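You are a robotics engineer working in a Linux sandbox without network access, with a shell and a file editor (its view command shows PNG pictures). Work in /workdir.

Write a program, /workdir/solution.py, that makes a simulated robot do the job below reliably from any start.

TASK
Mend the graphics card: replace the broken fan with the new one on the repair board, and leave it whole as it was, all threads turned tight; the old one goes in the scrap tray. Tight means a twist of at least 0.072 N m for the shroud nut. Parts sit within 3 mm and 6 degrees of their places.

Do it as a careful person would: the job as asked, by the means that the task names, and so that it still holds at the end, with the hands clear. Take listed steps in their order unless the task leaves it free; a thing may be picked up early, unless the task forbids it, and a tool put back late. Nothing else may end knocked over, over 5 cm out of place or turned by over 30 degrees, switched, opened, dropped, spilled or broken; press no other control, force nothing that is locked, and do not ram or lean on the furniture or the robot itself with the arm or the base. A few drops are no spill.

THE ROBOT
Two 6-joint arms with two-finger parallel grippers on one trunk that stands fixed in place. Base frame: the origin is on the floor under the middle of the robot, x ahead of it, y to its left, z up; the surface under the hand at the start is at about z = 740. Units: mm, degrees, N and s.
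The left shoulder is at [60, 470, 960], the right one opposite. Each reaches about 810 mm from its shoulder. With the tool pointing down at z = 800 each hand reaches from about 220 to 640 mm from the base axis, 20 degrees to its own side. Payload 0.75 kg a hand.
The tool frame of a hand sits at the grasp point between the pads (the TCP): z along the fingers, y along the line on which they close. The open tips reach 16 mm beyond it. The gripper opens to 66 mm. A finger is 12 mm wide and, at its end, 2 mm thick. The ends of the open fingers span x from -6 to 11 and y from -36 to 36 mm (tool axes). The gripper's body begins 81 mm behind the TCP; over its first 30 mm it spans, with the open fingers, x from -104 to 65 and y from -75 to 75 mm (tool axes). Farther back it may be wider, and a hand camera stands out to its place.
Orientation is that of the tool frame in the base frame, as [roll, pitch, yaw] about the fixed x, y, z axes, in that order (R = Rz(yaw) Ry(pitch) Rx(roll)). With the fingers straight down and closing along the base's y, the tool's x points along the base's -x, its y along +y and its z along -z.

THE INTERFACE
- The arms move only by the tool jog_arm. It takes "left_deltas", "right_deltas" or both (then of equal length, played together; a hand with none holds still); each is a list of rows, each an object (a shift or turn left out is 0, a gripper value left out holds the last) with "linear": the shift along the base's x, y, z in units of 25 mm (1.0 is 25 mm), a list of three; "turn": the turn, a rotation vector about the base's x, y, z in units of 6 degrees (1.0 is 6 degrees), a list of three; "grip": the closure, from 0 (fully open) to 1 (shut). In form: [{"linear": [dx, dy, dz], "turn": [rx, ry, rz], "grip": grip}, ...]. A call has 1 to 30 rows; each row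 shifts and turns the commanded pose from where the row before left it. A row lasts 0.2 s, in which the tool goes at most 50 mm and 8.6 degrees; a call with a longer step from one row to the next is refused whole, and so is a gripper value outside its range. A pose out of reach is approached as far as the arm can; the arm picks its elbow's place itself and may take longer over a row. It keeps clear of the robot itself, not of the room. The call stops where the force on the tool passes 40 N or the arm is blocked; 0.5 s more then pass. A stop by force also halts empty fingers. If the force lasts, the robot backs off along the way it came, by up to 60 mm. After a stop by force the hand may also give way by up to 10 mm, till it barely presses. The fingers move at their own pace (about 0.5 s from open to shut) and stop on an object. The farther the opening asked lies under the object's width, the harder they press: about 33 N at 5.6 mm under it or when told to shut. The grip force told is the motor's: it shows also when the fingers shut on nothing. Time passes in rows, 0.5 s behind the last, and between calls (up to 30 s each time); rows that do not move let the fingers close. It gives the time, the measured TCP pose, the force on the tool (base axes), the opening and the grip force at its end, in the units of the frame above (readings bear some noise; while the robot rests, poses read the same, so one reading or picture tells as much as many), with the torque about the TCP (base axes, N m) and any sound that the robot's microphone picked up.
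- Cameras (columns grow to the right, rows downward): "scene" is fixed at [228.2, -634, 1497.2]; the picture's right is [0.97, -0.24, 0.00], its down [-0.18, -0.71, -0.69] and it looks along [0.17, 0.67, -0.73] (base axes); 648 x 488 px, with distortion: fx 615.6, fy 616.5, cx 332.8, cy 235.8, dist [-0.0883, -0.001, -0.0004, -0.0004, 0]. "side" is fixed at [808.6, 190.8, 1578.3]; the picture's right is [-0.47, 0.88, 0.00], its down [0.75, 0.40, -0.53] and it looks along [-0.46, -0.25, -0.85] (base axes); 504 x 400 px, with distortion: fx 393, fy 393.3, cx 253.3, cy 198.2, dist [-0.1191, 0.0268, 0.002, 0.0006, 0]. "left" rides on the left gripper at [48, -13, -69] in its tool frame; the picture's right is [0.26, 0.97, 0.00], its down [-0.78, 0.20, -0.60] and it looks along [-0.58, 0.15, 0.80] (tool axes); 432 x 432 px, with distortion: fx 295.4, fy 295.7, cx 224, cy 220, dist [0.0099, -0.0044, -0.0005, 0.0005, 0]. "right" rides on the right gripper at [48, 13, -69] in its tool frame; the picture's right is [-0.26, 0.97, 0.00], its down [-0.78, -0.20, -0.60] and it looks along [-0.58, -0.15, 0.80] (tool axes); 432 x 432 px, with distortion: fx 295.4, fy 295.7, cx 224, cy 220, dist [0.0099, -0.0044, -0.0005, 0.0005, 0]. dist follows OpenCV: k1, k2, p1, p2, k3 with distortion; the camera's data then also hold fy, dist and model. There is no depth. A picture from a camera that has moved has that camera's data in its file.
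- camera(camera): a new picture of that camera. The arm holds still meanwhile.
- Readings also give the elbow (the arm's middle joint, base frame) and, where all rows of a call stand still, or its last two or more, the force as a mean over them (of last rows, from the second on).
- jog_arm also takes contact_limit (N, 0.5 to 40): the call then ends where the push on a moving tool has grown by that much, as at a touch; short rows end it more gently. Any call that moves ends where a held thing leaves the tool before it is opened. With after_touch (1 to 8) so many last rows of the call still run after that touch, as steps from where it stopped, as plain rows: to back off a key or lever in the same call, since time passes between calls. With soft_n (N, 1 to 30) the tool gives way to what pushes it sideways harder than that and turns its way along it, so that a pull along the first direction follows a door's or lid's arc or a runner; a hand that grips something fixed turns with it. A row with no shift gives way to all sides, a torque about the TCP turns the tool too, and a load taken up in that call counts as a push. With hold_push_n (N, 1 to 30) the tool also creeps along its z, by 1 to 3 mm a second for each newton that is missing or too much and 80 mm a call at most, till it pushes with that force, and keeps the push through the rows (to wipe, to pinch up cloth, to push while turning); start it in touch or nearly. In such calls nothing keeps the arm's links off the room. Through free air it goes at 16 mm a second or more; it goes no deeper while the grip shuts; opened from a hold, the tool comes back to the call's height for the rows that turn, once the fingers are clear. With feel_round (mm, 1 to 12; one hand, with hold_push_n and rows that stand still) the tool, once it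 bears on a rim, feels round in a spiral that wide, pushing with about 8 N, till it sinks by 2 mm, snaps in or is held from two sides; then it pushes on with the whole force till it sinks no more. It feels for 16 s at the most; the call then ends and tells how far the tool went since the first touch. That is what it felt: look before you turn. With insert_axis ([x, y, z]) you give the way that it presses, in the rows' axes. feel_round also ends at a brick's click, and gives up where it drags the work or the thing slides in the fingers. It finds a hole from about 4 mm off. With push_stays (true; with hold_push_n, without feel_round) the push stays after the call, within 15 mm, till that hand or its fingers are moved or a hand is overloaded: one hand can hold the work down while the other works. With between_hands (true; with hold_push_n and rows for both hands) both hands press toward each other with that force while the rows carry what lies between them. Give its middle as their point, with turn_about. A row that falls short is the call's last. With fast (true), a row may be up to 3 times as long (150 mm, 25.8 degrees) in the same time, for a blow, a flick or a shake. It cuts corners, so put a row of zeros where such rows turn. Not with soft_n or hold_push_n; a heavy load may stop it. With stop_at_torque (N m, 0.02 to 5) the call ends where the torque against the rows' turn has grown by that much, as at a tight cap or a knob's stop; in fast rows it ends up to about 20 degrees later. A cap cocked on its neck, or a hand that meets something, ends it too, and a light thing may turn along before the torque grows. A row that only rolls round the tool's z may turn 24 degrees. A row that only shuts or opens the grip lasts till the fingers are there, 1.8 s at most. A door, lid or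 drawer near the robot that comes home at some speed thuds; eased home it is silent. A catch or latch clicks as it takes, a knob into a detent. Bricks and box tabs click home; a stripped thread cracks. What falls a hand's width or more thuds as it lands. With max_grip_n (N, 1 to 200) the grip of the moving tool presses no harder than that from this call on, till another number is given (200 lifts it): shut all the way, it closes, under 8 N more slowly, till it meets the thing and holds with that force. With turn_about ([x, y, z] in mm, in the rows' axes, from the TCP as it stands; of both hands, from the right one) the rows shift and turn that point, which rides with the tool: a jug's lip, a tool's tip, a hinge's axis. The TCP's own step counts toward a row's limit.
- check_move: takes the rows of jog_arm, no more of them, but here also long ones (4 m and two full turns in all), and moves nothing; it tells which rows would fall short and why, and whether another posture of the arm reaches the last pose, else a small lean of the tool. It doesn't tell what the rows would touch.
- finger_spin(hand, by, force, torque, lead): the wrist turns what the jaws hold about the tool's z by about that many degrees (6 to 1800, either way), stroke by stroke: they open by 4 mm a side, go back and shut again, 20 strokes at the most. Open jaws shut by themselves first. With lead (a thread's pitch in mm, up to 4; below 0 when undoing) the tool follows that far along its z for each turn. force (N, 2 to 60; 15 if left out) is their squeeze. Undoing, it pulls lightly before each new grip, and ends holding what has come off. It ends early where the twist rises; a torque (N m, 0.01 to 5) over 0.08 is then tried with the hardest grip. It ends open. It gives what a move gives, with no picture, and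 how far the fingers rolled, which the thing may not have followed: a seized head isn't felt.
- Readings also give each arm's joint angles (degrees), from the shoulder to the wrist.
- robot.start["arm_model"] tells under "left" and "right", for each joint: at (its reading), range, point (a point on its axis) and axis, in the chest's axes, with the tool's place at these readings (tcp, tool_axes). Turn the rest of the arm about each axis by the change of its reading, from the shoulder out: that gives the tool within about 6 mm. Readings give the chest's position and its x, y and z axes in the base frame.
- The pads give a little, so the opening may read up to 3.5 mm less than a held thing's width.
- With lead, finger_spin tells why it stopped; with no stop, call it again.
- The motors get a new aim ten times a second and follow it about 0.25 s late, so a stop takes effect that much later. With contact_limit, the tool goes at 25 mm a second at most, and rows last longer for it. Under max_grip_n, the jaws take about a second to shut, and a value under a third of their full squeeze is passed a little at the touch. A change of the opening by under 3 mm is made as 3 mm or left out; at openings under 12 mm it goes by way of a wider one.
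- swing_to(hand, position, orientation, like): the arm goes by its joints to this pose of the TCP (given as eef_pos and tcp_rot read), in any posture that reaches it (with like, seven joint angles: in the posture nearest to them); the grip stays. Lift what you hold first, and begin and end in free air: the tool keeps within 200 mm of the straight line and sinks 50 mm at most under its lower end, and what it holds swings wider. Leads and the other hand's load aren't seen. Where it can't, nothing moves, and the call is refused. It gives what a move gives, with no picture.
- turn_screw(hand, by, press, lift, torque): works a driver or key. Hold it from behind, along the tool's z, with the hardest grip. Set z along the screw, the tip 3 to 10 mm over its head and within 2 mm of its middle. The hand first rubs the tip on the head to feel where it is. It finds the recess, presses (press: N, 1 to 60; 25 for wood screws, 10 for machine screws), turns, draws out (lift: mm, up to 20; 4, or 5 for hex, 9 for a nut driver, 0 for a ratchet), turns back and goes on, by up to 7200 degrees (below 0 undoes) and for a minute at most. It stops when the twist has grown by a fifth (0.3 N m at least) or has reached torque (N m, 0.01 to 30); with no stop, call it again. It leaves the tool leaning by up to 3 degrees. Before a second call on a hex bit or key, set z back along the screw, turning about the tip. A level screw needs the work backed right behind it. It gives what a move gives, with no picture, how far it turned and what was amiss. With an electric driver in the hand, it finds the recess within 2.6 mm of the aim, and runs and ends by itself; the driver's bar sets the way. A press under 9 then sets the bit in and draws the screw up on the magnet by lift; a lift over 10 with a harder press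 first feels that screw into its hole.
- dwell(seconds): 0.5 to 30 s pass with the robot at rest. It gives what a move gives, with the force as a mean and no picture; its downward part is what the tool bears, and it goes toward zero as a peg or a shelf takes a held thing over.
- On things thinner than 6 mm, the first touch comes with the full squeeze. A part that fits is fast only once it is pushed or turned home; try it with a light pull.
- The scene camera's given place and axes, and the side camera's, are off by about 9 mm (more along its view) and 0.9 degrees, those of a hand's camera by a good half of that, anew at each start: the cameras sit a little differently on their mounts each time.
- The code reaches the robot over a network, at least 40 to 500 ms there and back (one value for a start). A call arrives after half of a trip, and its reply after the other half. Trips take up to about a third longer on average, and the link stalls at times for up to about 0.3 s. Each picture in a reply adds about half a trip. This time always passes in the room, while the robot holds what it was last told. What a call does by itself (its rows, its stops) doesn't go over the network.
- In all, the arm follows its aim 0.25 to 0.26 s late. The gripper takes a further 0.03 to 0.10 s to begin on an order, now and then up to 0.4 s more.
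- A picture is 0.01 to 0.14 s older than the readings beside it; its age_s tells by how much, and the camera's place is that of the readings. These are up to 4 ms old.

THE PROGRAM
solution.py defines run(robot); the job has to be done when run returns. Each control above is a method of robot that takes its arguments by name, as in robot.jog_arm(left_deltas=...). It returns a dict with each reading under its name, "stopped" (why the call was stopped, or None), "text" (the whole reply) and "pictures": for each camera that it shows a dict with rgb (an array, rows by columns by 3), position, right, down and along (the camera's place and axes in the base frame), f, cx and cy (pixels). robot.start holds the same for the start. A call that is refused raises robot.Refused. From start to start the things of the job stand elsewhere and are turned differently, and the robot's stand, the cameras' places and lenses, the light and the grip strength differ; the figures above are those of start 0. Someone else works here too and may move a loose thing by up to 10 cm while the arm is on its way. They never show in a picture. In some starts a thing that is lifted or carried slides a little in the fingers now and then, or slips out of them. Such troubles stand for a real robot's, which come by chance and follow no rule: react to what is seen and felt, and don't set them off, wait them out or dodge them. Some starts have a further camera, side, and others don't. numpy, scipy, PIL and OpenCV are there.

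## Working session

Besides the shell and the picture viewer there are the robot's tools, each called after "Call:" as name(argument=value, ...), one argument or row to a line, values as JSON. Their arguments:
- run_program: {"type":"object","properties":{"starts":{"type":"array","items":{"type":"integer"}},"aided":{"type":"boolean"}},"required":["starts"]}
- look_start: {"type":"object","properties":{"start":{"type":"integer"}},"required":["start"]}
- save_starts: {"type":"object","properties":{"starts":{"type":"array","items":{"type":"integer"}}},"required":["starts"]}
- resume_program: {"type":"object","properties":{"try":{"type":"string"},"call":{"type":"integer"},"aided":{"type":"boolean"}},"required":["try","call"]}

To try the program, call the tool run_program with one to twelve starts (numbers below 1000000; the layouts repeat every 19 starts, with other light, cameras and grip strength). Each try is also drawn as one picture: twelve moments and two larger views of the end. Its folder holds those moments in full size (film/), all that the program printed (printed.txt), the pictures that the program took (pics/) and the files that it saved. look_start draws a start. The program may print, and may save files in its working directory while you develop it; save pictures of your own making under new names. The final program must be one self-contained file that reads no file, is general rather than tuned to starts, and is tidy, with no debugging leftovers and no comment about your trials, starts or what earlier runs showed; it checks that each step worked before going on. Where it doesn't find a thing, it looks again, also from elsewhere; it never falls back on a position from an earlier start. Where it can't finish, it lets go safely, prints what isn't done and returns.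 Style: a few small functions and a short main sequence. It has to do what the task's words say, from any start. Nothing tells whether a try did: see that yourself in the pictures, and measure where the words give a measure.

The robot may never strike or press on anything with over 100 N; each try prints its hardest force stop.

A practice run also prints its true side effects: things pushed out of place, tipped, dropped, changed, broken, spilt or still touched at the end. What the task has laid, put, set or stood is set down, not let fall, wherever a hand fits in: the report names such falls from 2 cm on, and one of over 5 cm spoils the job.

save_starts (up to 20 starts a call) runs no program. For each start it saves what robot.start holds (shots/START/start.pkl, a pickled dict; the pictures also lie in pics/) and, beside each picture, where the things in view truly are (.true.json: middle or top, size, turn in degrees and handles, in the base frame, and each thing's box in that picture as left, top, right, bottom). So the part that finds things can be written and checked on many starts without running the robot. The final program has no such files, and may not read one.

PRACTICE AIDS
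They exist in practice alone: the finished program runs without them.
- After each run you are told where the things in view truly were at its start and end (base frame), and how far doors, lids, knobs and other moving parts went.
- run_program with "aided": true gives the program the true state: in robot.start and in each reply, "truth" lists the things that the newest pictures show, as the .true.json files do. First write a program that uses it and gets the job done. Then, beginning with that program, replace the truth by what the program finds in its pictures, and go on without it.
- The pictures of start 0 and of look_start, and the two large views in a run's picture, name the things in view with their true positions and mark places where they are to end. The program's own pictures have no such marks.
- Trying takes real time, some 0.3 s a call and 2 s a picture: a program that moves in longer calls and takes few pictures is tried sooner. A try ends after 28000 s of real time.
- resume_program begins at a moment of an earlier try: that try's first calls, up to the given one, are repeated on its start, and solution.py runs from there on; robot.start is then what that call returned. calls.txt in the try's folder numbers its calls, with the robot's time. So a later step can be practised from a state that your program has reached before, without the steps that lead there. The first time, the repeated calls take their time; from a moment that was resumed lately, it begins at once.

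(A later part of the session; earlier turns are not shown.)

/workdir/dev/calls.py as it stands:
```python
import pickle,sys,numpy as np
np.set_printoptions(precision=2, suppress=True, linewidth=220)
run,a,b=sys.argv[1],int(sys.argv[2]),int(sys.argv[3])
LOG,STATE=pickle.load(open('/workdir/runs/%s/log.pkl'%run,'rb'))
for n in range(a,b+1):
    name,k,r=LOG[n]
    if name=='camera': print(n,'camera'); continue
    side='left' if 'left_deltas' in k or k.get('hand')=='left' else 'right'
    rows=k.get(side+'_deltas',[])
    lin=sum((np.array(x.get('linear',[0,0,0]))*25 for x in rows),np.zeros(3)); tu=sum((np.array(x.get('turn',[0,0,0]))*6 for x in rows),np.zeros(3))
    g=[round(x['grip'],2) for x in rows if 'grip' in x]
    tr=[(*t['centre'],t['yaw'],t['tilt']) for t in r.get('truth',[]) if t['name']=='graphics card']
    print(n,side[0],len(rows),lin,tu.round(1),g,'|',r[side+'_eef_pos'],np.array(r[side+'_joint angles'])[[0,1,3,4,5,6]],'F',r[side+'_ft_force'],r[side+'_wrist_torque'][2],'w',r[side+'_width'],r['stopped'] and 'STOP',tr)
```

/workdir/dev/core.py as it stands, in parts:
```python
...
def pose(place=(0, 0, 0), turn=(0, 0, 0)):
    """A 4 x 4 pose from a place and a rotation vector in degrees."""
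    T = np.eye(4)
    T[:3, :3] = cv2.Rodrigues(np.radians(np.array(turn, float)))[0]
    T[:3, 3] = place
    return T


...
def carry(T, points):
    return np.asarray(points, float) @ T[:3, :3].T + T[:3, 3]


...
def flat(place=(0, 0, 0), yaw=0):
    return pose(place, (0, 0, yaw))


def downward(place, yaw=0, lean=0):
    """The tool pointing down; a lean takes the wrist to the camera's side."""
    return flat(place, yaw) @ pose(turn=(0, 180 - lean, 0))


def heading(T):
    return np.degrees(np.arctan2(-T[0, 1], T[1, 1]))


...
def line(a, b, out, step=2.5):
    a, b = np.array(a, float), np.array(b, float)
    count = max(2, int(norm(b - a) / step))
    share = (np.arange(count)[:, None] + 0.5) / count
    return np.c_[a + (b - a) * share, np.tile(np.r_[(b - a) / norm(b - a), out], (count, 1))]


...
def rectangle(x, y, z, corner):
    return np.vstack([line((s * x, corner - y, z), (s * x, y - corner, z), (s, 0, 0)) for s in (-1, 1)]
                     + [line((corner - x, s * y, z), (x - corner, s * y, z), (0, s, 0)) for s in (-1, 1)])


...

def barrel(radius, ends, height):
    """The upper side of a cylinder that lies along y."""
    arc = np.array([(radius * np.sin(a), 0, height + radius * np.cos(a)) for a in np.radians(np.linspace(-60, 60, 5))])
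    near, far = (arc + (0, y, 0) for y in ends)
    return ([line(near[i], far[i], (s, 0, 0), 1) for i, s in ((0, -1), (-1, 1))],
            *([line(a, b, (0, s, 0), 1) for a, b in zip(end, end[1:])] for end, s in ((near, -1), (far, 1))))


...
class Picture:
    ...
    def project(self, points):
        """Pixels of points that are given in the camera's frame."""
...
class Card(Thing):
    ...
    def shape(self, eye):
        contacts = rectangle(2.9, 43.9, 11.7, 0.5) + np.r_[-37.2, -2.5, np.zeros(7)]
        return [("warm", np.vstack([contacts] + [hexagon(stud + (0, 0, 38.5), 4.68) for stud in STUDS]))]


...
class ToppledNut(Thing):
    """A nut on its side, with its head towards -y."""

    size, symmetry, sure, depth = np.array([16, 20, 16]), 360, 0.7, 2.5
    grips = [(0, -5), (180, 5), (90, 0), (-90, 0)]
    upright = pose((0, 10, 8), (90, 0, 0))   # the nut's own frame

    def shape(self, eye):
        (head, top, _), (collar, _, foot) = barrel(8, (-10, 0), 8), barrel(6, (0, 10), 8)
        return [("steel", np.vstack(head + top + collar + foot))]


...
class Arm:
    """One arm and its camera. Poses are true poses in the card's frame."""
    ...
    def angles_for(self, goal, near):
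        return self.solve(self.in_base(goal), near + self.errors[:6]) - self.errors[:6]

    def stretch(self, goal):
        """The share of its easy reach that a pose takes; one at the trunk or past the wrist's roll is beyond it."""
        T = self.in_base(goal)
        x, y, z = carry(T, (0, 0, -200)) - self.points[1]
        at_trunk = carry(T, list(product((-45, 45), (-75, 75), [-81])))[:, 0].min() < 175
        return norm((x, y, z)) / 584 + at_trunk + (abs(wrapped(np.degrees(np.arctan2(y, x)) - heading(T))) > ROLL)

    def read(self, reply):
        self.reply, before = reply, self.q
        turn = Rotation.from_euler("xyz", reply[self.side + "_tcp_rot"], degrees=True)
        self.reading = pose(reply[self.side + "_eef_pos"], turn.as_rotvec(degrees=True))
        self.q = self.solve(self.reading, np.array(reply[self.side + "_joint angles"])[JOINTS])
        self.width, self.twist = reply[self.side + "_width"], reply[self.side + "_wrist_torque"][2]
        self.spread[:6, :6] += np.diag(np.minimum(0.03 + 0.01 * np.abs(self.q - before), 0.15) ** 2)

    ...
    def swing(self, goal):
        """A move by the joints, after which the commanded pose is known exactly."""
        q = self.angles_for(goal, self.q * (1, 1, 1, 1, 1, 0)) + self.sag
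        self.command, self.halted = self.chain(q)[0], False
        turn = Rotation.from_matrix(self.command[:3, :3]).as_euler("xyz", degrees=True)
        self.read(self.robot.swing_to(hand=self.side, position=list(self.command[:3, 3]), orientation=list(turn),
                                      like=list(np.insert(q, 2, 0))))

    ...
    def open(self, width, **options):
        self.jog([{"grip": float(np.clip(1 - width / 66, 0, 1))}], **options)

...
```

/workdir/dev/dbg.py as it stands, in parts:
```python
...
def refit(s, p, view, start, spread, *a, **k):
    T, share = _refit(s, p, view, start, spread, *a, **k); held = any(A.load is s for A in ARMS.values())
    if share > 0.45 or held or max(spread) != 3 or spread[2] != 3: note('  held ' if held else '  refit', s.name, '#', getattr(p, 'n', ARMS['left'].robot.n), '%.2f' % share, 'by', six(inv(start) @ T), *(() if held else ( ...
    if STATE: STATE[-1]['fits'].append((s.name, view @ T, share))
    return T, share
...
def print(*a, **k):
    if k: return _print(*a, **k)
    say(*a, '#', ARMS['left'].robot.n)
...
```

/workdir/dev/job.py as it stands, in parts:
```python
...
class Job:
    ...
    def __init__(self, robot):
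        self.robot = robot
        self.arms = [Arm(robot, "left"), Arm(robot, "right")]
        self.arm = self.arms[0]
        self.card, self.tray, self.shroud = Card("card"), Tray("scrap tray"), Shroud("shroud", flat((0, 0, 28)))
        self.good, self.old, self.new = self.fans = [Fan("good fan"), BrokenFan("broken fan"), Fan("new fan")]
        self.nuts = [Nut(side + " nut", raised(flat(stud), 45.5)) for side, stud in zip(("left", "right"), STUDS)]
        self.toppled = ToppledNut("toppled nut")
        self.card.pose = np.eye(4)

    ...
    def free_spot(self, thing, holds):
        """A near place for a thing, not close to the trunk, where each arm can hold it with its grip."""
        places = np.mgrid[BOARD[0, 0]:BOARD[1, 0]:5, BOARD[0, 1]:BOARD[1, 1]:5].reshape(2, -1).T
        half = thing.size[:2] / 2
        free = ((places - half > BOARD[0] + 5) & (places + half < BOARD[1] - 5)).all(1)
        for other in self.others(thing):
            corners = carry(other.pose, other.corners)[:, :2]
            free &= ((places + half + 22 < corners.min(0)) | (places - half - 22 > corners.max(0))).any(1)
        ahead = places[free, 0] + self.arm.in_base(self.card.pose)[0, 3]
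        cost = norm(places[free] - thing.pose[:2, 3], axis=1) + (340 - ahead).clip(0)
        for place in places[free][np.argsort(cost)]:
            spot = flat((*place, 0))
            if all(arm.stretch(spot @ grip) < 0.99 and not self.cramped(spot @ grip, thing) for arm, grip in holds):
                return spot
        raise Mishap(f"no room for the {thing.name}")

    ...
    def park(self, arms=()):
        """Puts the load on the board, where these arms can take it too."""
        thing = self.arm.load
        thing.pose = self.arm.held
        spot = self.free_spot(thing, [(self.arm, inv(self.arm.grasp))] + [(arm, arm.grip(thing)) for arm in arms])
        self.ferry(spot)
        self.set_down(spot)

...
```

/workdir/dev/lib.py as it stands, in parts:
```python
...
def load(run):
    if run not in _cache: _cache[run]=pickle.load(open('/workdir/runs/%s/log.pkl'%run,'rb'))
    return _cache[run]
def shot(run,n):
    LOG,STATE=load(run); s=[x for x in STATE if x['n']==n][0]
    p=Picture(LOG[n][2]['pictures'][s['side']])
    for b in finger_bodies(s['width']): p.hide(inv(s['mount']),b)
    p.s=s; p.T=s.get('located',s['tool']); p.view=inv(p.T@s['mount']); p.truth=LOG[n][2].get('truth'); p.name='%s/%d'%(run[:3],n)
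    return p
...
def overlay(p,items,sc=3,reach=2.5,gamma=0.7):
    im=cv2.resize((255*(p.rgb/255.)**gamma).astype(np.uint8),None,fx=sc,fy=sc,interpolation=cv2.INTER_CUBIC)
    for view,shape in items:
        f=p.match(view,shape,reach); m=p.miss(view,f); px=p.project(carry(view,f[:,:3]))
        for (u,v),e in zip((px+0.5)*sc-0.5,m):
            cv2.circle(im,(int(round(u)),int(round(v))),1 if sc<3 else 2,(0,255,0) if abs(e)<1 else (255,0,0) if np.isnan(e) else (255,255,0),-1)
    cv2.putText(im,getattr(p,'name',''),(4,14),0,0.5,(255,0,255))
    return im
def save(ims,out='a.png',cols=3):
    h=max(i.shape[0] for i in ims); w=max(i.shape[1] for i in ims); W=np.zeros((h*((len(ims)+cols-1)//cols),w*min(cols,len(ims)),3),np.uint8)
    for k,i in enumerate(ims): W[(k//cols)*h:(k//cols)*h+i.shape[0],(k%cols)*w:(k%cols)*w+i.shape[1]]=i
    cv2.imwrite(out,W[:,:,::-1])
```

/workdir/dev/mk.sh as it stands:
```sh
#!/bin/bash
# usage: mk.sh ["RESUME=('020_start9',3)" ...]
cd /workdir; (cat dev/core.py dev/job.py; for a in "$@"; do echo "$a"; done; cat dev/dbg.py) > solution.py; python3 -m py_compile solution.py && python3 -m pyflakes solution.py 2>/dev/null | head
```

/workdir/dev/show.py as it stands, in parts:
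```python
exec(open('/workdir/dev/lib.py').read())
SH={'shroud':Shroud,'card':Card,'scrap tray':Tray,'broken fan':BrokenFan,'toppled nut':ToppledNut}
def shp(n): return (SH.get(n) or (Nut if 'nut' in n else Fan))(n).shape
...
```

```bash
cd /workdir; python3 dev/calls.py 025_start11 484 511; python3 - <<'E'
import pickle
LOG,STATE=pickle.load(open('/workdir/runs/025_start11/log.pkl','rb'))
s=LOG[0][2]
for side in ('left','right'):
    m=s['arm_model'][side]
    for k in m: print(side,k,m[k])
for n in range(500,510):
    name,k,r=LOG[n]
    print(n,name,{a:b for a,b in k.items() if 'deltas' not in a})
E
```

```text
484 r 7 [ 2.94  0.23 54.31] [ 0.  -0.3 -0.2] [] | [292.1, -152.0, 841.7] [ 54.1  19.  108.6  -0.7  51.8 -36.3] F [0.4, 0.4, -5.5] -0.04 w 42.6 None [(289.0, -27.0, 777.0, -90.0, 0)]
485 r 1 [0. 0. 0.] [ 0.   0.  -0.8] [] | [292.6, -151.7, 842.5] [ 54.1  18.9 108.5  -0.7  52.  -35.5] F [-0.3, 0.5, -4.7] -0.07 w 42.6 None [(289.0, -27.0, 777.0, -90.0, 0)]
486 r 1 [0. 0. 0.] [0. 0. 0.] [0.0] | [292.6, -151.8, 842.5] [ 54.1  18.9 108.5  -0.8  52.  -35.5] F [1.9, 2.3, -4.0] -0.08 w 66.1 None [(289.0, -27.0, 777.0, -90.0, 0)]
487 r 4 [ -1.58 -40.27 104.25] [-0.4 -1.7 -0.4] [] | [292.4, -188.9, 947.2] [ 51.5   4.  107.1  -2.2  67.6 -37.2] F [-0.2, 0.9, -3.6] -0.02 w 66.1 None [(289.0, -27.0, 777.0, -90.0, 0)]
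488 camera
489 r 4 [ -36.99   24.08 -103.75] [-0.7  1.5  0.6] [] | [257.9, -163.8, 856.4] [ 58.1  12.4 115.5  -2.3  50.7 -30.5] F [1.0, 0.9, 3.4] -0.03 w 66.1 None [(289.0, -27.0, 777.0, -90.0, 0)]
490 camera
491 r 1 [0. 0. 0.] [0. 0. 0.] [0.58] | [257.7, -164.3, 853.4] [ 58.1  12.8 115.5  -2.3  50.5 -30.5] F [-1.2, -1.7, 1.3] -0.06 w 28.1 None [(289.0, -27.0, 777.0, -90.0, 0)]
492 r 16 [-44.97   6.6   -5.54] [  7.5  14.5 107.3] [] | [211.7, -160.5, 847.4] [  56.2   21.   107.3   14.3   69.4 -147.1] F [-4.4, -6.0, 0.4] -0.03 w 28.1 None [(289.0, -27.0, 777.0, -90.0, 0)]
493 camera
494 r 7 [ -0.2   -1.34 -57.06] [ 0.3  0.7 -2.3] [] | [212.8, -159.5, 792.3] [  55.6   28.2  108.7   16.3   61.  -149.2] F [-0.3, 0.3, 3.3] 0.1 w 28.1 None [(289.0, -27.0, 777.0, -90.0, 0)]
495 camera
496 r 6 [  0.91   0.5  -24.69] [ 0.3  0.1 -1.5] [] | [213.4, -159.2, 767.7] [  55.1   31.5  109.2   17.9   57.2 -150. ] F [0.3, 0.2, 2.0] 0.1 w 28.1 None [(289.0, -27.0, 777.0, -90.0, 0)]
497 camera
498 r 1 [0. 0. 0.] [0. 0. 0.] [1.0] | [213.5, -159.4, 767.0] [  55.1   31.6  109.3   18.    57.  -150.3] F [-1.5, -1.9, 1.8] 0.04 w 14.4 None [(289.0, -27.0, 777.0, -90.0, 0)]
499 camera
500 r 4 [ 2.48  3.29 16.2 ] [ 0.9 -0.7  0.2] [] | [213.3, -159.9, 774.3] [  55.1   30.5  109.3   17.8   58.1 -150. ] F [1.5, 2.5, -4.8] -0.09 w 14.4 None [(289.0, -27.0, 777.0, -90.0, 0)]
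501 r 5 [ 3.45  2.3  23.64] [-2.2  3.1 -0.3] [] | [215.3, -159.3, 796.5] [  54.3   29.9  105.7   17.5   66.1 -148.6] F [0.2, 1.3, -6.1] 0.02 w 14.4 None [(289.0, -27.0, 777.0, -90.0, 0)]
502 camera
503 r 30 [ 28.42 -27.23  -2.64] [   7.1    2.8 -189.9] [] | [234.8, -180.3, 800.2] [  59.1   10.   142.9  113.5   -0.2 -113. ] F [1.1, 0.8, -0.7] 0.12 w 14.4 None [(289.0, -27.0, 777.0, -90.0, 0)]
504 r 22 [ 23.14 -12.56  -0.33] [   2.6   -1.  -151.3] [] | [238.0, -174.4, 802.2] [  59.8   10.4  141.6  114.6   -1.7 -112.1] F [-1.9, -4.1, 1.2] 0.13 w 14.4 None [(289.0, -27.0, 777.0, -90.0, 0)]
505 r 21 [ 15.34 -18.11  -3.11] [   2.    -1.5 -149.3] [] | [244.2, -173.4, 798.9] [ 69.7  14.  136.9 111.4 -22.1 -69.8] F [-0.6, -4.3, 1.3] 0.11 w 14.4 None [(289.0, -27.0, 777.0, -90.0, 0)]
506 r 17 [ 13.5  -23.74  -1.45] [  -0.7   -1.2 -116.5] [] | [244.0, -173.5, 798.9] [ 69.7  14.  136.9 111.7 -22.1 -70. ] F [-1.8, -4.4, 1.5] 0.13 w 14.4 None [(289.0, -27.0, 777.0, -90.0, 0)]
507 r 2 [-3.68 -5.55 12.65] [ 0.4 -1.5  4. ] [] | [241.6, -176.4, 808.4] [ 69.7  11.4 138.8 109.2 -21.2 -71.6] F [3.1, 4.5, -4.8] 0.13 w 14.4 None [(289.0, -27.0, 777.0, -90.0, 0)]
508 r 3 [ 0.3   3.12 -9.66] [-1.   0.5 -0.8] [] | [240.8, -176.0, 803.3] [ 69.9  12.6 138.5 108.9 -21.4 -70.7] F [-0.4, -4.8, 2.1] 0.11 w 14.4 None [(289.0, -27.0, 777.0, -90.0, 0)]
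509 r 2 [ 0.32  1.31 -1.12] [ 0.   0.1 -0.7] [] | [240.6, -175.3, 801.5] [ 70.4  13.2 138.1 108.8 -22.1 -69.3] F [-1.4, -4.9, 2.6] 0.01 w 14.4 None [(289.0, -27.0, 777.0, -90.0, 0)]
510 camera
511 r 17 [ 15.35 -23.76   1.26] [   1.2   -1.2 -114.5] [] | [256.2, -196.4, 802.7] [ 63.2  31.6 102.9 164.4 -73.6 -19.6] F [-2.3, -5.0, 2.1] 0.09 w 14.4 None [(289.0, -27.0, 777.0, -90.0, 0)]
left at [51.9, 16.18, 0.01, 79.79, -0.03, 84.94, 51.63]
left range [[-175.0, 175.0], [-104.0, 70.0], [0.0, 0.0], [2.0, 178.0], [-175.0, 175.0], [-105.0, 126.0], [-175.0, 175.0]]
left point [[60.0, 470.0, -48.0], [60.0, 470.0, 0.0], [60.0, 470.0, 0.0], [146.9, 359.2, 271.5], [269.6, 202.7, 250.7], [331.0, 124.4, 240.3], [330.0, 125.8, 135.6]]
left axis [[0.0, 0.0, -1.0], [0.7869, 0.6171, 0.0], [0.0, 0.0, 0.0], [0.7869, 0.6171, 0.0], [-0.6137, 0.7826, 0.104], [0.7869, 0.617, 0.0006], [0.0093, -0.0128, 0.9999]]
left slides [False, False, False, False, False, False, False]
left tcp [329.2, 127.0, 40.6]
left tool_axes [[-1.0, 0.0039, 0.0086], [0.004, 0.9999, 0.0127], [-0.0085, 0.0128, -0.9999]]
right at [21.97, 13.81, 0.0, 81.68, -0.09, 85.52, 21.74]
right range [[-175.0, 175.0], [-104.0, 70.0], [0.0, 0.0], [2.0, 178.0], [-175.0, 175.0], [-105.0, 126.0], [-175.0, 175.0]]
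right point [[60.0, -470.0, -48.1], [60.0, -470.0, 0.0], [60.0, -470.0, 0.0], [180.0, -421.6, 277.1], [364.6, -347.1, 258.0], [457.0, -309.8, 248.4], [455.3, -310.7, 143.7]]
right axis [[0.0, 0.0, 1.0], [-0.3742, 0.9274, 0.0], [0.0, 0.0, 0.0], [-0.3742, 0.9274, 0.0], [0.9231, 0.3725, -0.0956], [-0.3743, 0.9273, -0.0017], [-0.0157, -0.0081, -0.9998]]
right slides [False, False, False, False, False, False, False]
right tcp [453.9, -311.5, 48.7]
right tool_axes [[-0.9999, -0.0033, 0.0149], [-0.0034, 1.0, -0.008], [-0.0149, -0.0081, -0.9999]]
500 jog_arm {}
501 jog_arm {}
502 camera {'camera': 'right'}
503 jog_arm {}
504 jog_arm {}
505 jog_arm {}
506 jog_arm {}
507 jog_arm {}
508 jog_arm {}
509 jog_arm {}
```

```bash
cd /workdir; cat dev/lib.py | head -60; cat > dev/t30.py <<'E'
import sys,pickle; sys.path.insert(0,'/workdir/dev')
exec(open('/workdir/dev/core.py').read())
np.set_printoptions(precision=0, suppress=True, linewidth=220)
LOG,STATE=pickle.load(open('/workdir/runs/025_start11/log.pkl','rb'))
class R: start=LOG[0][2]
A=Arm(R,'left'); A.errors[:]=0
for yaw in (-180,-150,-120,-90,-60,-30,0,30):
    print('yaw',yaw)
    for x in (280,340,400,460):
        row=[]
        for y in (80,140,200,260,320):
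            q=A.at.copy(); qs=[]; ss=[]
            q=A.angles_for(downward((x,y,790),yaw),q*(1,1,1,1,1,0))
            q0=q
            for leans in ((-10,-20,-34),(10,20,30,38,46)):
                q=q0
                for l in leans:
                    T=downward((x,y,765),yaw,l); q=A.angles_for(T,q); qs.append(q); ss.append(A.stretch(T))
            qs=np.array(qs)
            row.append('s%.2f p%4.0f r%4.0f w%4.0f'%(max(ss),qs[:,4].min(),np.abs(qs[:,3]).max(),np.abs(qs[:,5]).max()))
        print('  ',x,' | '.join(row))
E
python3 dev/t30.py
```

```text
import pickle, sys, os
exec(open('/workdir/dev/core.py').read())
np.set_printoptions(precision=2, suppress=True, linewidth=200)
_cache={}
def load(run):
    if run not in _cache: _cache[run]=pickle.load(open('/workdir/runs/%s/log.pkl'%run,'rb'))
    return _cache[run]
def shot(run,n):
    LOG,STATE=load(run); s=[x for x in STATE if x['n']==n][0]
    p=Picture(LOG[n][2]['pictures'][s['side']])
    for b in finger_bodies(s['width']): p.hide(inv(s['mount']),b)
    p.s=s; p.T=s.get('located',s['tool']); p.view=inv(p.T@s['mount']); p.truth=LOG[n][2].get('truth'); p.name='%s/%d'%(run[:3],n)
    return p
def rect(p,view,z,x0,x1,y0,y1,sc=8,grid=10):
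    xs=np.arange(x0,x1,1/sc); ys=np.arange(y1,y0,-1/sc); X,Y=np.meshgrid(xs,ys)
    px=p.project(carry(view,np.c_[X.ravel(),Y.ravel(),np.full(X.size,z)])).astype(np.float32).reshape(*X.shape,2)
    im=cv2.remap(p.rgb,px[...,0],px[...,1],cv2.INTER_CUBIC); im=(255*(im/255.)**0.7).astype(np.uint8); o=im.copy()
    if grid:
        for x in range(int(np.ceil(x0/grid))*grid,int(x1),grid):
            cv2.line(o,(int((x-x0)*sc),0),(int((x-x0)*sc),o.shape[0]),(255,0,255),1); cv2.putText(im,str(x),(int((x-x0)*sc)+2,12),0,0.4,(255,0,255))
        for y in range(int(np.ceil(y0/grid))*grid,int(y1),grid):
            cv2.line(o,(0,int((y1-y)*sc)),(o.shape[1],int((y1-y)*sc)),(255,0,255),1); cv2.putText(im,str(y),(2,int((y1-y)*sc)-2),0,0.4,(255,0,255))
    return cv2.addWeighted(im,0.65,o,0.35,0)
def overlay(p,items,sc=3,reach=2.5,gamma=0.7):
    im=cv2.resize((255*(p.rgb/255.)**gamma).astype(np.uint8),None,fx=sc,fy=sc,interpolation=cv2.INTER_CUBIC)
    for view,shape in items:
        f=p.match(view,shape,reach); m=p.miss(view,f); px=p.project(carry(view,f[:,:3]))
        for (u,v),e in zip((px+0.5)*sc-0.5,m):
            cv2.circle(im,(int(round(u)),int(round(v))),1 if sc<3 else 2,(0,255,0) if abs(e)<1 else (255,0,0) if np.isnan(e) else (255,255,0),-1)
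    cv2.putText(im,getattr(p,'name',''),(4,14),0,0.5,(255,0,255))
    return im
def save(ims,out='a.png',cols=3):
    h=max(i.shape[0] for i in ims); w=max(i.shape[1] for i in ims); W=np.zeros((h*((len(ims)+cols-1)//cols),w*min(cols,len(ims)),3),np.uint8)
    for k,i in enumerate(ims): W[(k//cols)*h:(k//cols)*h+i.shape[0],(k%cols)*w:(k%cols)*w+i.shape[1]]=i
    cv2.imwrite(out,W[:,:,::-1])
yaw -180
   280 s0.92 p  39 r  55 w 143 | s0.85 p  32 r  64 w 150 | s0.78 p  25 r  77 w 157 | s0.73 p  19 r  94 w 163 | s0.68 p  14 r 116 w 168
   340 s0.99 p  39 r  55 w 141 | s0.93 p  32 r  65 w 149 | s0.87 p  25 r  79 w 156 | s0.82 p  19 r  98 w 162 | s0.78 p  13 r 120 w 167
   400 s1.07 p  38 r  52 w 140 | s1.01 p  31 r  62 w 148 | s0.95 p  26 r  76 w 155 | s0.91 p  20 r  94 w 161 | s0.87 p  14 r 118 w 167
   460 s1.15 p  38 r  47 w 141 | s1.09 p  30 r  56 w 147 | s1.04 p  24 r  68 w 154 | s1.00 p  19 r  84 w 160 | s0.97 p  16 r 106 w 166
yaw -150
   280 s1.79 p  49 r  47 w 135 | s1.70 p  42 r  45 w 143 | s1.60 p  35 r  49 w 149 | s1.50 p  29 r  57 w 156 | s1.41 p  23 r  69 w 161
   340 s0.89 p  52 r  43 w 131 | s0.83 p  45 r  44 w 139 | s0.78 p  38 r  51 w 146 | s0.74 p  32 r  60 w 152 | s0.71 p  26 r  72 w 157
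   400 s0.97 p  57 r  40 w 126 | s0.92 p  49 r  45 w 135 | s0.87 p  41 r  51 w 142 | s0.84 p  34 r  59 w 148 | s0.81 p  28 r  70 w 153
   460 s1.06 p  62 r  40 w 119 | s1.01 p  52 r  43 w 128 | s0.97 p  45 r  49 w 136 | s0.93 p  38 r  56 w 143 | s0.91 p  32 r  65 w 149
yaw -120
   280 s1.88 p  38 r  71 w 135 | s1.78 p  35 r  70 w 144 | s1.69 p  32 r  67 w 151 | s1.60 p  29 r  61 w 156 | s1.51 p  28 r  52 w 160
   340 s0.92 p  45 r  62 w 129 | s0.83 p  42 r  62 w 136 | s0.74 p  38 r  59 w 143 | s0.65 p  36 r  54 w 149 | s0.61 p  33 r  48 w 153
   400 s0.97 p  53 r  56 w 122 | s0.88 p  49 r  55 w 130 | s0.80 p  45 r  53 w 136 | s0.73 p  43 r  49 w 142 | s0.71 p  38 r  45 w 146
   460 s1.02 p  63 r  50 w 115 | s0.94 p  57 r  50 w 123 | s0.86 p  53 r  48 w 129 | s0.83 p  49 r  45 w 135 | s0.82 p  44 r  44 w 140
yaw -90
   280 s0.94 p  19 r 115 w 150 | s0.85 p  21 r 114 w 158 | s0.76 p  20 r 108 w 164 | s0.67 p  20 r  99 w 169 | s0.59 p  21 r  85 w 171
   340 s0.99 p  25 r  98 w 138 | s0.90 p  26 r  98 w 146 | s0.81 p  26 r  94 w 152 | s0.73 p  26 r  86 w 156 | s0.66 p  27 r  76 w 158
   400 s1.04 p  32 r  83 w 125 | s0.96 p  32 r  84 w 134 | s0.88 p  33 r  81 w 140 | s0.80 p  33 r  76 w 145 | s0.74 p  34 r  69 w 147
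   460 s1.10 p  39 r  71 w 114 | s1.02 p  39 r  72 w 123 | s0.95 p  40 r  71 w 129 | s0.88 p  40 r  68 w 134 | s0.82 p  41 r  63 w 137
yaw -60
   280 s1.56 p -27 r  22 w  23 | s1.47 p -34 r  24 w  19 | s1.40 p   7 r 163 w 175 | s1.33 p   7 r 151 w 175 | s1.29 p  11 r 134 w 175
   340 s1.01 p   6 r 164 w 171 | s0.93 p   7 r 157 w 171 | s0.85 p  11 r 148 w 171 | s0.78 p  13 r 137 w 173 | s0.72 p  15 r 123 w 175
   400 s1.08 p   9 r 143 w 156 | s1.00 p  12 r 139 w 158 | s0.93 p  14 r 133 w 160 | s0.86 p  18 r 123 w 161 | s0.80 p  20 r 112 w 162
   460 s1.14 p  13 r 116 w 132 | s1.07 p  16 r 118 w 140 | s1.00 p  19 r 115 w 145 | s0.94 p  21 r 109 w 147 | s0.89 p  25 r 100 w 148
yaw -30
   280 s1.63 p  20 r 113 w 149 | s1.53 p  16 r 128 w 163 | s1.44 p  11 r 142 w 175 | s1.36 p   6 r 156 w 175 | s1.29 p -60 r  24 w  19
   340 s1.00 p  18 r 119 w 147 | s0.93 p  13 r 137 w 162 | s0.85 p  10 r 153 w 173 | s0.79 p   6 r 167 w 175 | s0.74 p -48 r  27 w  30
   400 s1.07 p  15 r 122 w 143 | s1.00 p  11 r 144 w 160 | s0.93 p   5 r 161 w 172 | s0.88 p -34 r  12 w  10 | s0.83 p   8 r 168 w 175
   460 s1.14 p  12 r 120 w 134 | s1.08 p   8 r 148 w 158 | s1.02 p   6 r 169 w 174 | s0.97 p -26 r  47 w  50 | s0.92 p   6 r 159 w 172
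yaw 0
   280 s0.88 p  39 r  70 w 135 | s0.80 p  32 r  79 w 146 | s0.73 p  25 r  90 w 158 | s0.67 p  19 r 103 w 171 | s0.63 p  14 r 120 w 175
   340 s0.95 p  38 r  73 w 130 | s0.88 p  32 r  84 w 141 | s0.82 p  25 r  97 w 153 | s0.76 p  19 r 112 w 165 | s0.72 p  13 r 130 w 175
   400 s1.02 p  38 r  74 w 123 | s0.96 p  31 r  86 w 135 | s0.90 p  25 r 101 w 147 | s0.85 p  20 r 117 w 159 | s0.82 p  14 r 135 w 169
   460 s1.10 p  37 r  72 w 114 | s1.04 p  31 r  85 w 126 | s0.99 p  24 r 100 w 138 | s0.95 p  18 r 117 w 151 | s0.91 p  13 r 136 w 162
yaw 30
   280 s1.81 p  49 r  47 w 135 | s1.71 p  42 r  50 w 142 | s1.62 p  35 r  56 w 149 | s1.52 p  29 r  63 w 157 | s1.42 p  23 r  74 w 167
   340 s0.86 p  52 r  49 w 129 | s0.80 p  45 r  54 w 136 | s0.74 p  38 r  61 w 143 | s0.70 p  32 r  69 w 151 | s0.67 p  26 r  81 w 160
   400 s0.94 p  57 r  51 w 123 | s0.88 p  49 r  56 w 129 | s0.83 p  41 r  63 w 136 | s0.80 p  34 r  72 w 144 | s0.77 p  28 r  84 w 152
   460 s1.03 p  62 r  51 w 115 | s0.97 p  52 r  57 w 122 | s0.93 p  45 r  64 w 128 | s0.89 p  38 r  72 w 135 | s0.87 p  32 r  83 w 142
```

```bash
cd /workdir; cat > dev/t31.py <<'E'
exec(open('/workdir/dev/lib.py').read())
run='025_start11'
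LOG,STATE=load(run)
ims=[]
N=ToppledNut('t')
for n in (488,490,493,495,497,499,502,514,521):
    p=shot(run,n)
    fits=[f for f in p.s['fits'] if f[0]=='toppled nut']
    f=max(fits,key=lambda f:f[2]); V=f[1]
    c=p.project(carry(V,[(0,0,8)]))[0]; d=norm(V[:3,3]); r=int(max(22,295*20/d)); sc=int(round(200/r))
    im=overlay(p,[(V,N.shape)],sc)
    raw=cv2.resize((255*(p.rgb/255.)**0.7).astype(np.uint8),None,fx=sc,fy=sc,interpolation=cv2.INTER_CUBIC)
    u,v=(c*sc).astype(int); R=200
    im=np.pad(im,((R,R),(R,R),(0,0)))[v:v+2*R,u:u+2*R].copy()
    cv2.putText(im,'%d %.2f'%(n,f[2]),(4,14),0,0.5,(255,0,255)); ims.append(im)
save(ims)
E
python3 dev/t31.py
```

```text
(no output)
```

View /workdir/a.png

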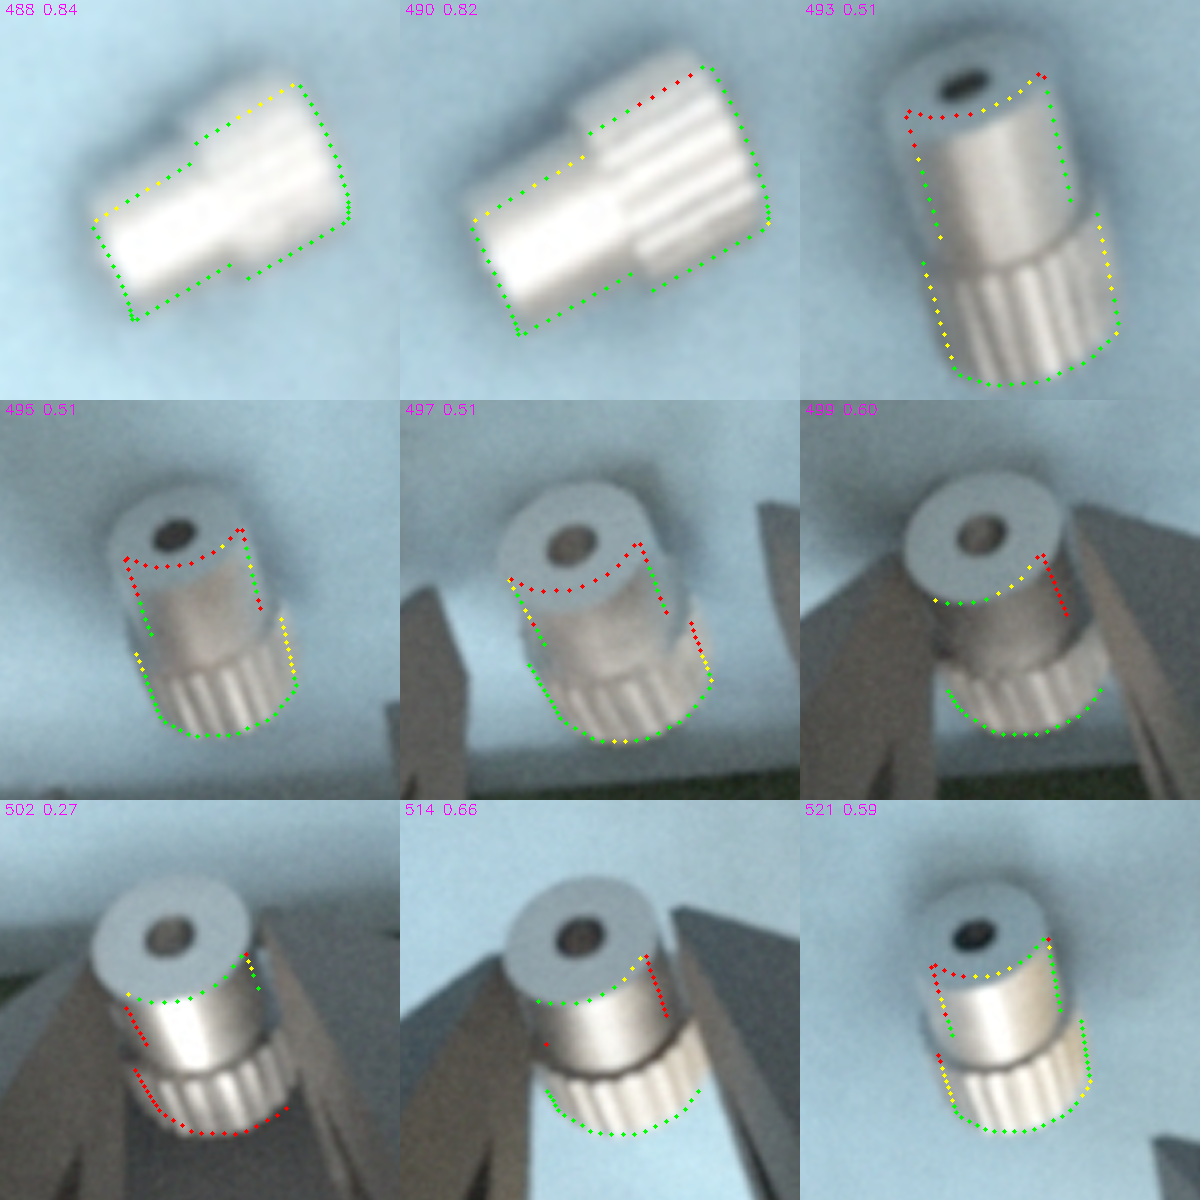

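```bash
cd /workdir; cat > dev/t32.py <<'E'
exec(open('/workdir/dev/lib.py').read())
run='025_start11'
LOG,STATE=load(run)
def mk(a1,a2,y0,y1,dep):
    def bar(radius, ends, height, mid, half):
        arc = np.array([(radius * np.sin(a), 0, height + radius * np.cos(a)) for a in np.radians(mid+np.linspace(-half, half, 5))])
        near, far = (arc + (0, y, 0) for y in ends)
        return ([line(near[i], far[i], (s, 0, 0), 1) for i, s in ((0, -1), (-1, 1))],
                *([line(a, b, (0, s, 0), 1) for a, b in zip(end, end[1:])] for end, s in ((near, -1), (far, 1))))
    class T(ToppledNut):
        def shape(s,eye):
            mid=dep*np.degrees(np.arctan2(eye[0],eye[2]-8))
            (head, top, _), (collar, _, foot) = bar(8.1, (y0, 0), 8, mid,a1), bar(6.05, (0, y1), 8,mid,a2)
            return [("steel", np.vstack(head + top + collar + foot))]
    return T('t')
P=[]
for n in (488,490,493,495,497,521):
    p=shot(run,n); fits=[f for f in p.s['fits'] if f[0]=='toppled nut']; f=max(fits,key=lambda f:f[2]); P.append((p,inv(p.view)@f[1]))
for a1,a2,y0,y1,dep in [(60,60,-10,10,0),(60,60,-10,10,0.5),(70,60,-10,10,0.5),(80,60,-10,10,0.5),(80,70,-10,10,0.5),(70,60,-9.7,9.7,0.5),(80,60,-9.7,9.7,0.5),(80,70,-9.7,9.7,0.5),(80,60,-9.7,9.7,0),(90,60,-9.7,9.7,1),(80,50,-9.7,9.7,0.5)]:
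    N=mk(a1,a2,y0,y1,dep); out=[]
    for p,T in P:
        T0=T.copy(); eye=inv(p.view)[:3,3]; T0[:3,3]=eye+(T[:3,3]-eye)*eye[2]/(eye[2]-T[2,3]); T0=flat(T0[:3,3],heading(T0))
        T1,s=N.refit(p,p.view,T0,(3,3,3,1,1,3)); out.append('%5.1f %.2f'%(T1[2,3],s))
    print((a1,a2,y0,y1,dep),' | '.join(out))
E
python3 dev/t32.py
```

```text
(60, 60, -10, 10, 0)   0.7 0.84 |   1.3 0.81 |   0.1 0.63 |  -0.3 0.57 |   1.2 0.50 |   2.3 0.56
(60, 60, -10, 10, 0.5)   0.5 0.93 |   0.6 0.87 |   0.0 0.63 |   1.2 0.50 |   1.4 0.62 |   2.3 0.56
(70, 60, -10, 10, 0.5)   0.0 0.94 |   1.0 0.88 |   0.4 0.76 |   1.2 0.68 |   1.0 0.62 |   2.4 0.71
(80, 60, -10, 10, 0.5)   0.3 0.90 |   0.6 0.94 |  -0.7 0.82 |  -0.5 0.78 |  -0.2 0.69 |   1.0 0.69
(80, 70, -10, 10, 0.5)  -0.1 0.92 |  -0.4 0.90 |  -1.4 0.83 |  -0.9 0.71 |  -0.7 0.81 |   1.1 0.72
(70, 60, -9.7, 9.7, 0.5)   1.2 0.95 |   1.9 0.89 |   0.8 0.86 |   0.3 0.72 |  -0.1 0.69 |   2.2 0.70
(80, 60, -9.7, 9.7, 0.5)   1.4 0.91 |   1.5 0.85 |  -0.4 0.82 |  -0.3 0.81 |  -0.1 0.78 |   1.4 0.75
(80, 70, -9.7, 9.7, 0.5)   1.0 0.87 |   1.0 0.79 |  -0.4 0.85 |  -0.5 0.74 |  -0.3 0.78 |   1.6 0.81
(80, 60, -9.7, 9.7, 0)   1.3 0.85 |   3.1 0.87 |  -0.2 0.79 |   0.2 0.79 |   0.8 0.72 |   1.5 0.76
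(90, 60, -9.7, 9.7, 1)   0.5 0.83 |   1.1 0.81 |  -0.1 0.82 |  -0.3 0.86 |  -0.1 0.75 |   1.9 0.81
(80, 50, -9.7, 9.7, 0.5)   1.0 0.72 |   1.9 0.69 |  -0.4 0.77 |  -0.5 0.81 |  -0.1 0.66 |   1.6 0.80
```

```bash
cd /workdir; python3 - <<'E'
import re
c=open('dev/core.py').read(); j=open('dev/job.py').read()
def rep(s,a,b):
    assert s.count(a)==1,(s.count(a),a); return s.replace(a,b)
c=rep(c,'''def barrel(radius, ends, height):
    """The upper side of a cylinder that lies along y."""
    arc = np.array([(radius * np.sin(a), 0, height + radius * np.cos(a)) for a in np.radians(np.linspace(-60, 60, 5))])
    near, far = (arc + (0, y, 0) for y in ends)
    return ([line(near[i], far[i], (s, 0, 0), 1) for i, s in ((0, -1), (-1, 1))],
            *([line(a, b, (0, s, 0), 1) for a, b in zip(end, end[1:])] for end, s in ((near, -1), (far, 1))))
''','''def barrel(radius, end, angles):
    """The sides and the far end of a strip on a cylinder, which runs along y from the origin."""
    arc = radius * np.c_[np.sin(np.radians(angles)), 0 * angles, np.cos(np.radians(angles))]
    rim = arc + (0, end, 0)
    return np.vstack([line(arc[i], rim[i], (s, 0, 0), 1) for i, s in ((0, -1), (-1, 1))]
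                     + [line(a, b, (0, np.sign(end), 0), 1) for a, b in zip(rim, rim[1:])])


def moved(outline, shift):
    return outline + np.r_[shift, np.zeros(6)]
''')
c=rep(c,'''        contacts = rectangle(2.9, 43.9, 11.7, 0.5) + np.r_[-37.2, -2.5, np.zeros(7)]
''','''        contacts = moved(rectangle(2.9, 43.9, 0, 0.5), (-37.2, -2.5, 11.7))
''')
c=rep(c,'''np.array([16, 20, 16]), 360, 0.7, 2.5''','''np.array([16, 20, 16]), 360, 0.77, 2.5''')
c=rep(c,'''        (head, top, _), (collar, _, foot) = barrel(8, (-10, 0), 8), barrel(6, (0, 10), 8)
        return [("steel", np.vstack(head + top + collar + foot))]
''','''        middle, half = np.degrees(np.arctan2(eye[0], eye[2])) / 2, np.linspace(-1, 1, 5)
        bright = np.vstack([barrel(8.1, -9.85, middle + 80 * half), barrel(6.05, 9.85, middle + 65 * half)])
        return [("steel", moved(bright, (0, 0, 8)))]
''')
c=rep(c,'''self.angles_for(goal, self.q * (1, 1, 1, 1, 1, 0))''','''self.angles_for(goal, self.at * (1, 1, 1, 1, 1, 0))''')
j=rep(j,'''        half = thing.size[:2] / 2
''','''        half = (thing.corners @ thing.pose[:3, :3].T)[:, :2].max(0)
''')
j=rep(j,'''        """Puts the load on the board, where these arms can take it too."""
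        thing = self.arm.load
        thing.pose = self.arm.held
        spot = self.free_spot(thing, [(self.arm, inv(self.arm.grasp))] + [(arm, arm.grip(thing)) for arm in arms])
''','''        """Puts the load on the board, turned as it is, where these arms can take it too."""
        thing = self.arm.load
        thing.pose, turn = self.arm.held, flat(yaw=heading(self.arm.held))
        holds = [(self.arm, turn @ inv(self.arm.grasp))] + [(arm, arm.grip(thing)) for arm in arms]
        spot = self.free_spot(thing, holds) @ turn
''')
j=rep(j,'''        arm = self.arms[0]
        grip = arm.grip(nut, 0, -5, -34)
        standing = pose((0, 0, 1), (10, 0, 0)) @ inv(nut.upright)
        spot = self.free_spot(nut, [(arm, grip), (arm, standing @ grip)])
''','''        arm = self.arm
        grip, across = arm.grip(nut, -90 - arm.yaw, -5, -34), flat(yaw=90 - 145 * arm.sign)
        standing = pose((0, 0, 1), (10, 0, 0)) @ inv(nut.upright)
        spot = self.free_spot(nut, [(arm, across @ grip), (arm, across @ standing @ grip)]) @ across
''')
open('dev/core.py','w').write(c); open('dev/job.py','w').write(j)
E
grep -n "def grip" -A5 dev/core.py
```

```text
645:    def grip(self, thing, turn=0, shift=0, lean=0):
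646-        """The tool's pose in the frame of a thing that it holds."""
647-        tips = (0, shift, thing.depth + 8.3 * max(np.sin(np.radians(lean)), 0))
648-        return flat(yaw=turn) @ downward(tips, self.yaw, lean) @ pose((0, 0, -16))
```

```bash
cd /workdir; sed -i 's/arm.grip(nut, -90 - arm.yaw, -5, -34)/arm.grip(nut, -90 - arm.yaw, -5 * arm.sign, -34)/' dev/job.py; dev/mk.sh "RESUME=('021_start11',9,10)"; echo ok
```

```text
ok
```

Call:
resume_program(
  try="021_start11",
  call=475,
  aided=true,
)

```text
start 11: the program ran to its end; ended at 712 s after 51 calls; force stops 0; side effects: none; picture: runs/026_start11/film.png
truly, at the start (base frame, mm): fan shroud middle [293.0, -28.0, 783.0], turned -90.0 degrees; fan middle [336.0, 174.0, 754.0], turned -84.0 degrees; fan middle [293.0, -59.0, 780.0], turned -90.0 degrees; shroud nut middle [293.0, 41.0, 799.0], turned -90.0 degrees; shroud nut middle [293.0, -97.0, 799.0], turned -90.0 degrees; broken fan middle [293.0, 3.0, 780.0], turned -90.0 degrees; scrap tray top [353.0, -263.0, 752.0], turned -90.0 degrees; scrap tray middle [353.0, -263.0, 760.0], turned -90.0 degrees; graphics card middle [289.0, -27.0, 777.0], turned -90.0 degrees; repair board middle [313.0, -28.0, 752.0], turned -90.0 degrees; graphics card leaflet middle [613.0, -99.0, 873.0], turned -85.0 degrees
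truly, at the end (base frame, mm): fan shroud middle [294.0, -27.0, 783.0], turned -90.0 degrees; fan middle [293.0, 3.0, 780.0], turned -90.0 degrees; fan middle [293.0, -58.0, 780.0], turned -90.0 degrees; shroud nut middle [293.0, 41.0, 799.0], turned -176.0 degrees; shroud nut middle [209.0, -163.0, 756.0], turned -75.0 degrees; broken fan middle [354.0, -263.0, 758.0], turned -90.0 degrees; scrap tray top [353.0, -263.0, 752.0], turned -90.0 degrees; scrap tray middle [353.0, -263.0, 760.0], turned -90.0 degrees; graphics card middle [289.0, -27.0, 777.0], turned -90.0 degrees; repair board middle [313.0, -28.0, 752.0], turned -90.0 degrees; graphics card leaflet middle [613.0, -99.0, 873.0], turned -85.0 degrees; yellow plug middle [462.0, -727.0, 745.0], turned -90.0 degrees
the right nut is not where it was # 482
no room for the toppled nut # 490
no room for the toppled nut # 498
no room for the toppled nut # 506
no room for the toppled nut # 514
no room for the toppled nut # 522
not done: fasten right nut # 522
```

```bash
cd /workdir; python3 - <<'E'
j=open('dev/job.py').read()
a='''        arm = self.arm
        grip, across'''
assert j.count(a)==1
j=j.replace(a,'''        arm = self.arms[int(self.tray.pose[1, 3] > 0)]
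        grip, across''')
open('dev/job.py','w').write(j)
E
dev/mk.sh "RESUME=('021_start11',9,10)"; echo ok
```

```text
ok
```

Call:
resume_program(
  try="021_start11",
  call=475,
  aided=true,
)

```text
start 11: the program ran to its end; ended at 987 s after 275 calls; force stops 0; side effects: none; picture: runs/027_start11/film.png
truly, at the start (base frame, mm): fan shroud middle [293.0, -28.0, 783.0], turned -90.0 degrees; fan middle [336.0, 174.0, 754.0], turned -84.0 degrees; fan middle [293.0, -59.0, 780.0], turned -90.0 degrees; shroud nut middle [293.0, 41.0, 799.0], turned -90.0 degrees; shroud nut middle [293.0, -97.0, 799.0], turned -90.0 degrees; broken fan middle [293.0, 3.0, 780.0], turned -90.0 degrees; scrap tray top [353.0, -263.0, 752.0], turned -90.0 degrees; scrap tray middle [353.0, -263.0, 760.0], turned -90.0 degrees; graphics card middle [289.0, -27.0, 777.0], turned -90.0 degrees; repair board middle [313.0, -28.0, 752.0], turned -90.0 degrees; graphics card leaflet middle [613.0, -99.0, 873.0], turned -85.0 degrees
truly, at the end (base frame, mm): fan shroud middle [294.0, -27.0, 783.0], turned -90.0 degrees; fan middle [293.0, 3.0, 780.0], turned -90.0 degrees; fan middle [293.0, -58.0, 780.0], turned -90.0 degrees; shroud nut middle [293.0, 41.0, 799.0], turned -176.0 degrees; shroud nut middle [329.0, 131.0, 756.0], turned -56.0 degrees; broken fan middle [354.0, -263.0, 758.0], turned -90.0 degrees; scrap tray top [353.0, -263.0, 752.0], turned -90.0 degrees; scrap tray middle [353.0, -263.0, 760.0], turned -90.0 degrees; graphics card middle [289.0, -27.0, 777.0], turned -90.0 degrees; repair board middle [313.0, -28.0, 752.0], turned -90.0 degrees; graphics card leaflet middle [613.0, -99.0, 873.0], turned -85.0 degrees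; yellow plug middle [462.0, -727.0, 745.0], turned -90.0 degrees
the right nut is not where it was # 482
no room for the toppled nut # 500
the left arm was held up # 591
the left arm was held up # 639
the left arm was held up # 691
the left arm was held up # 744
not done: fasten right nut # 744
```

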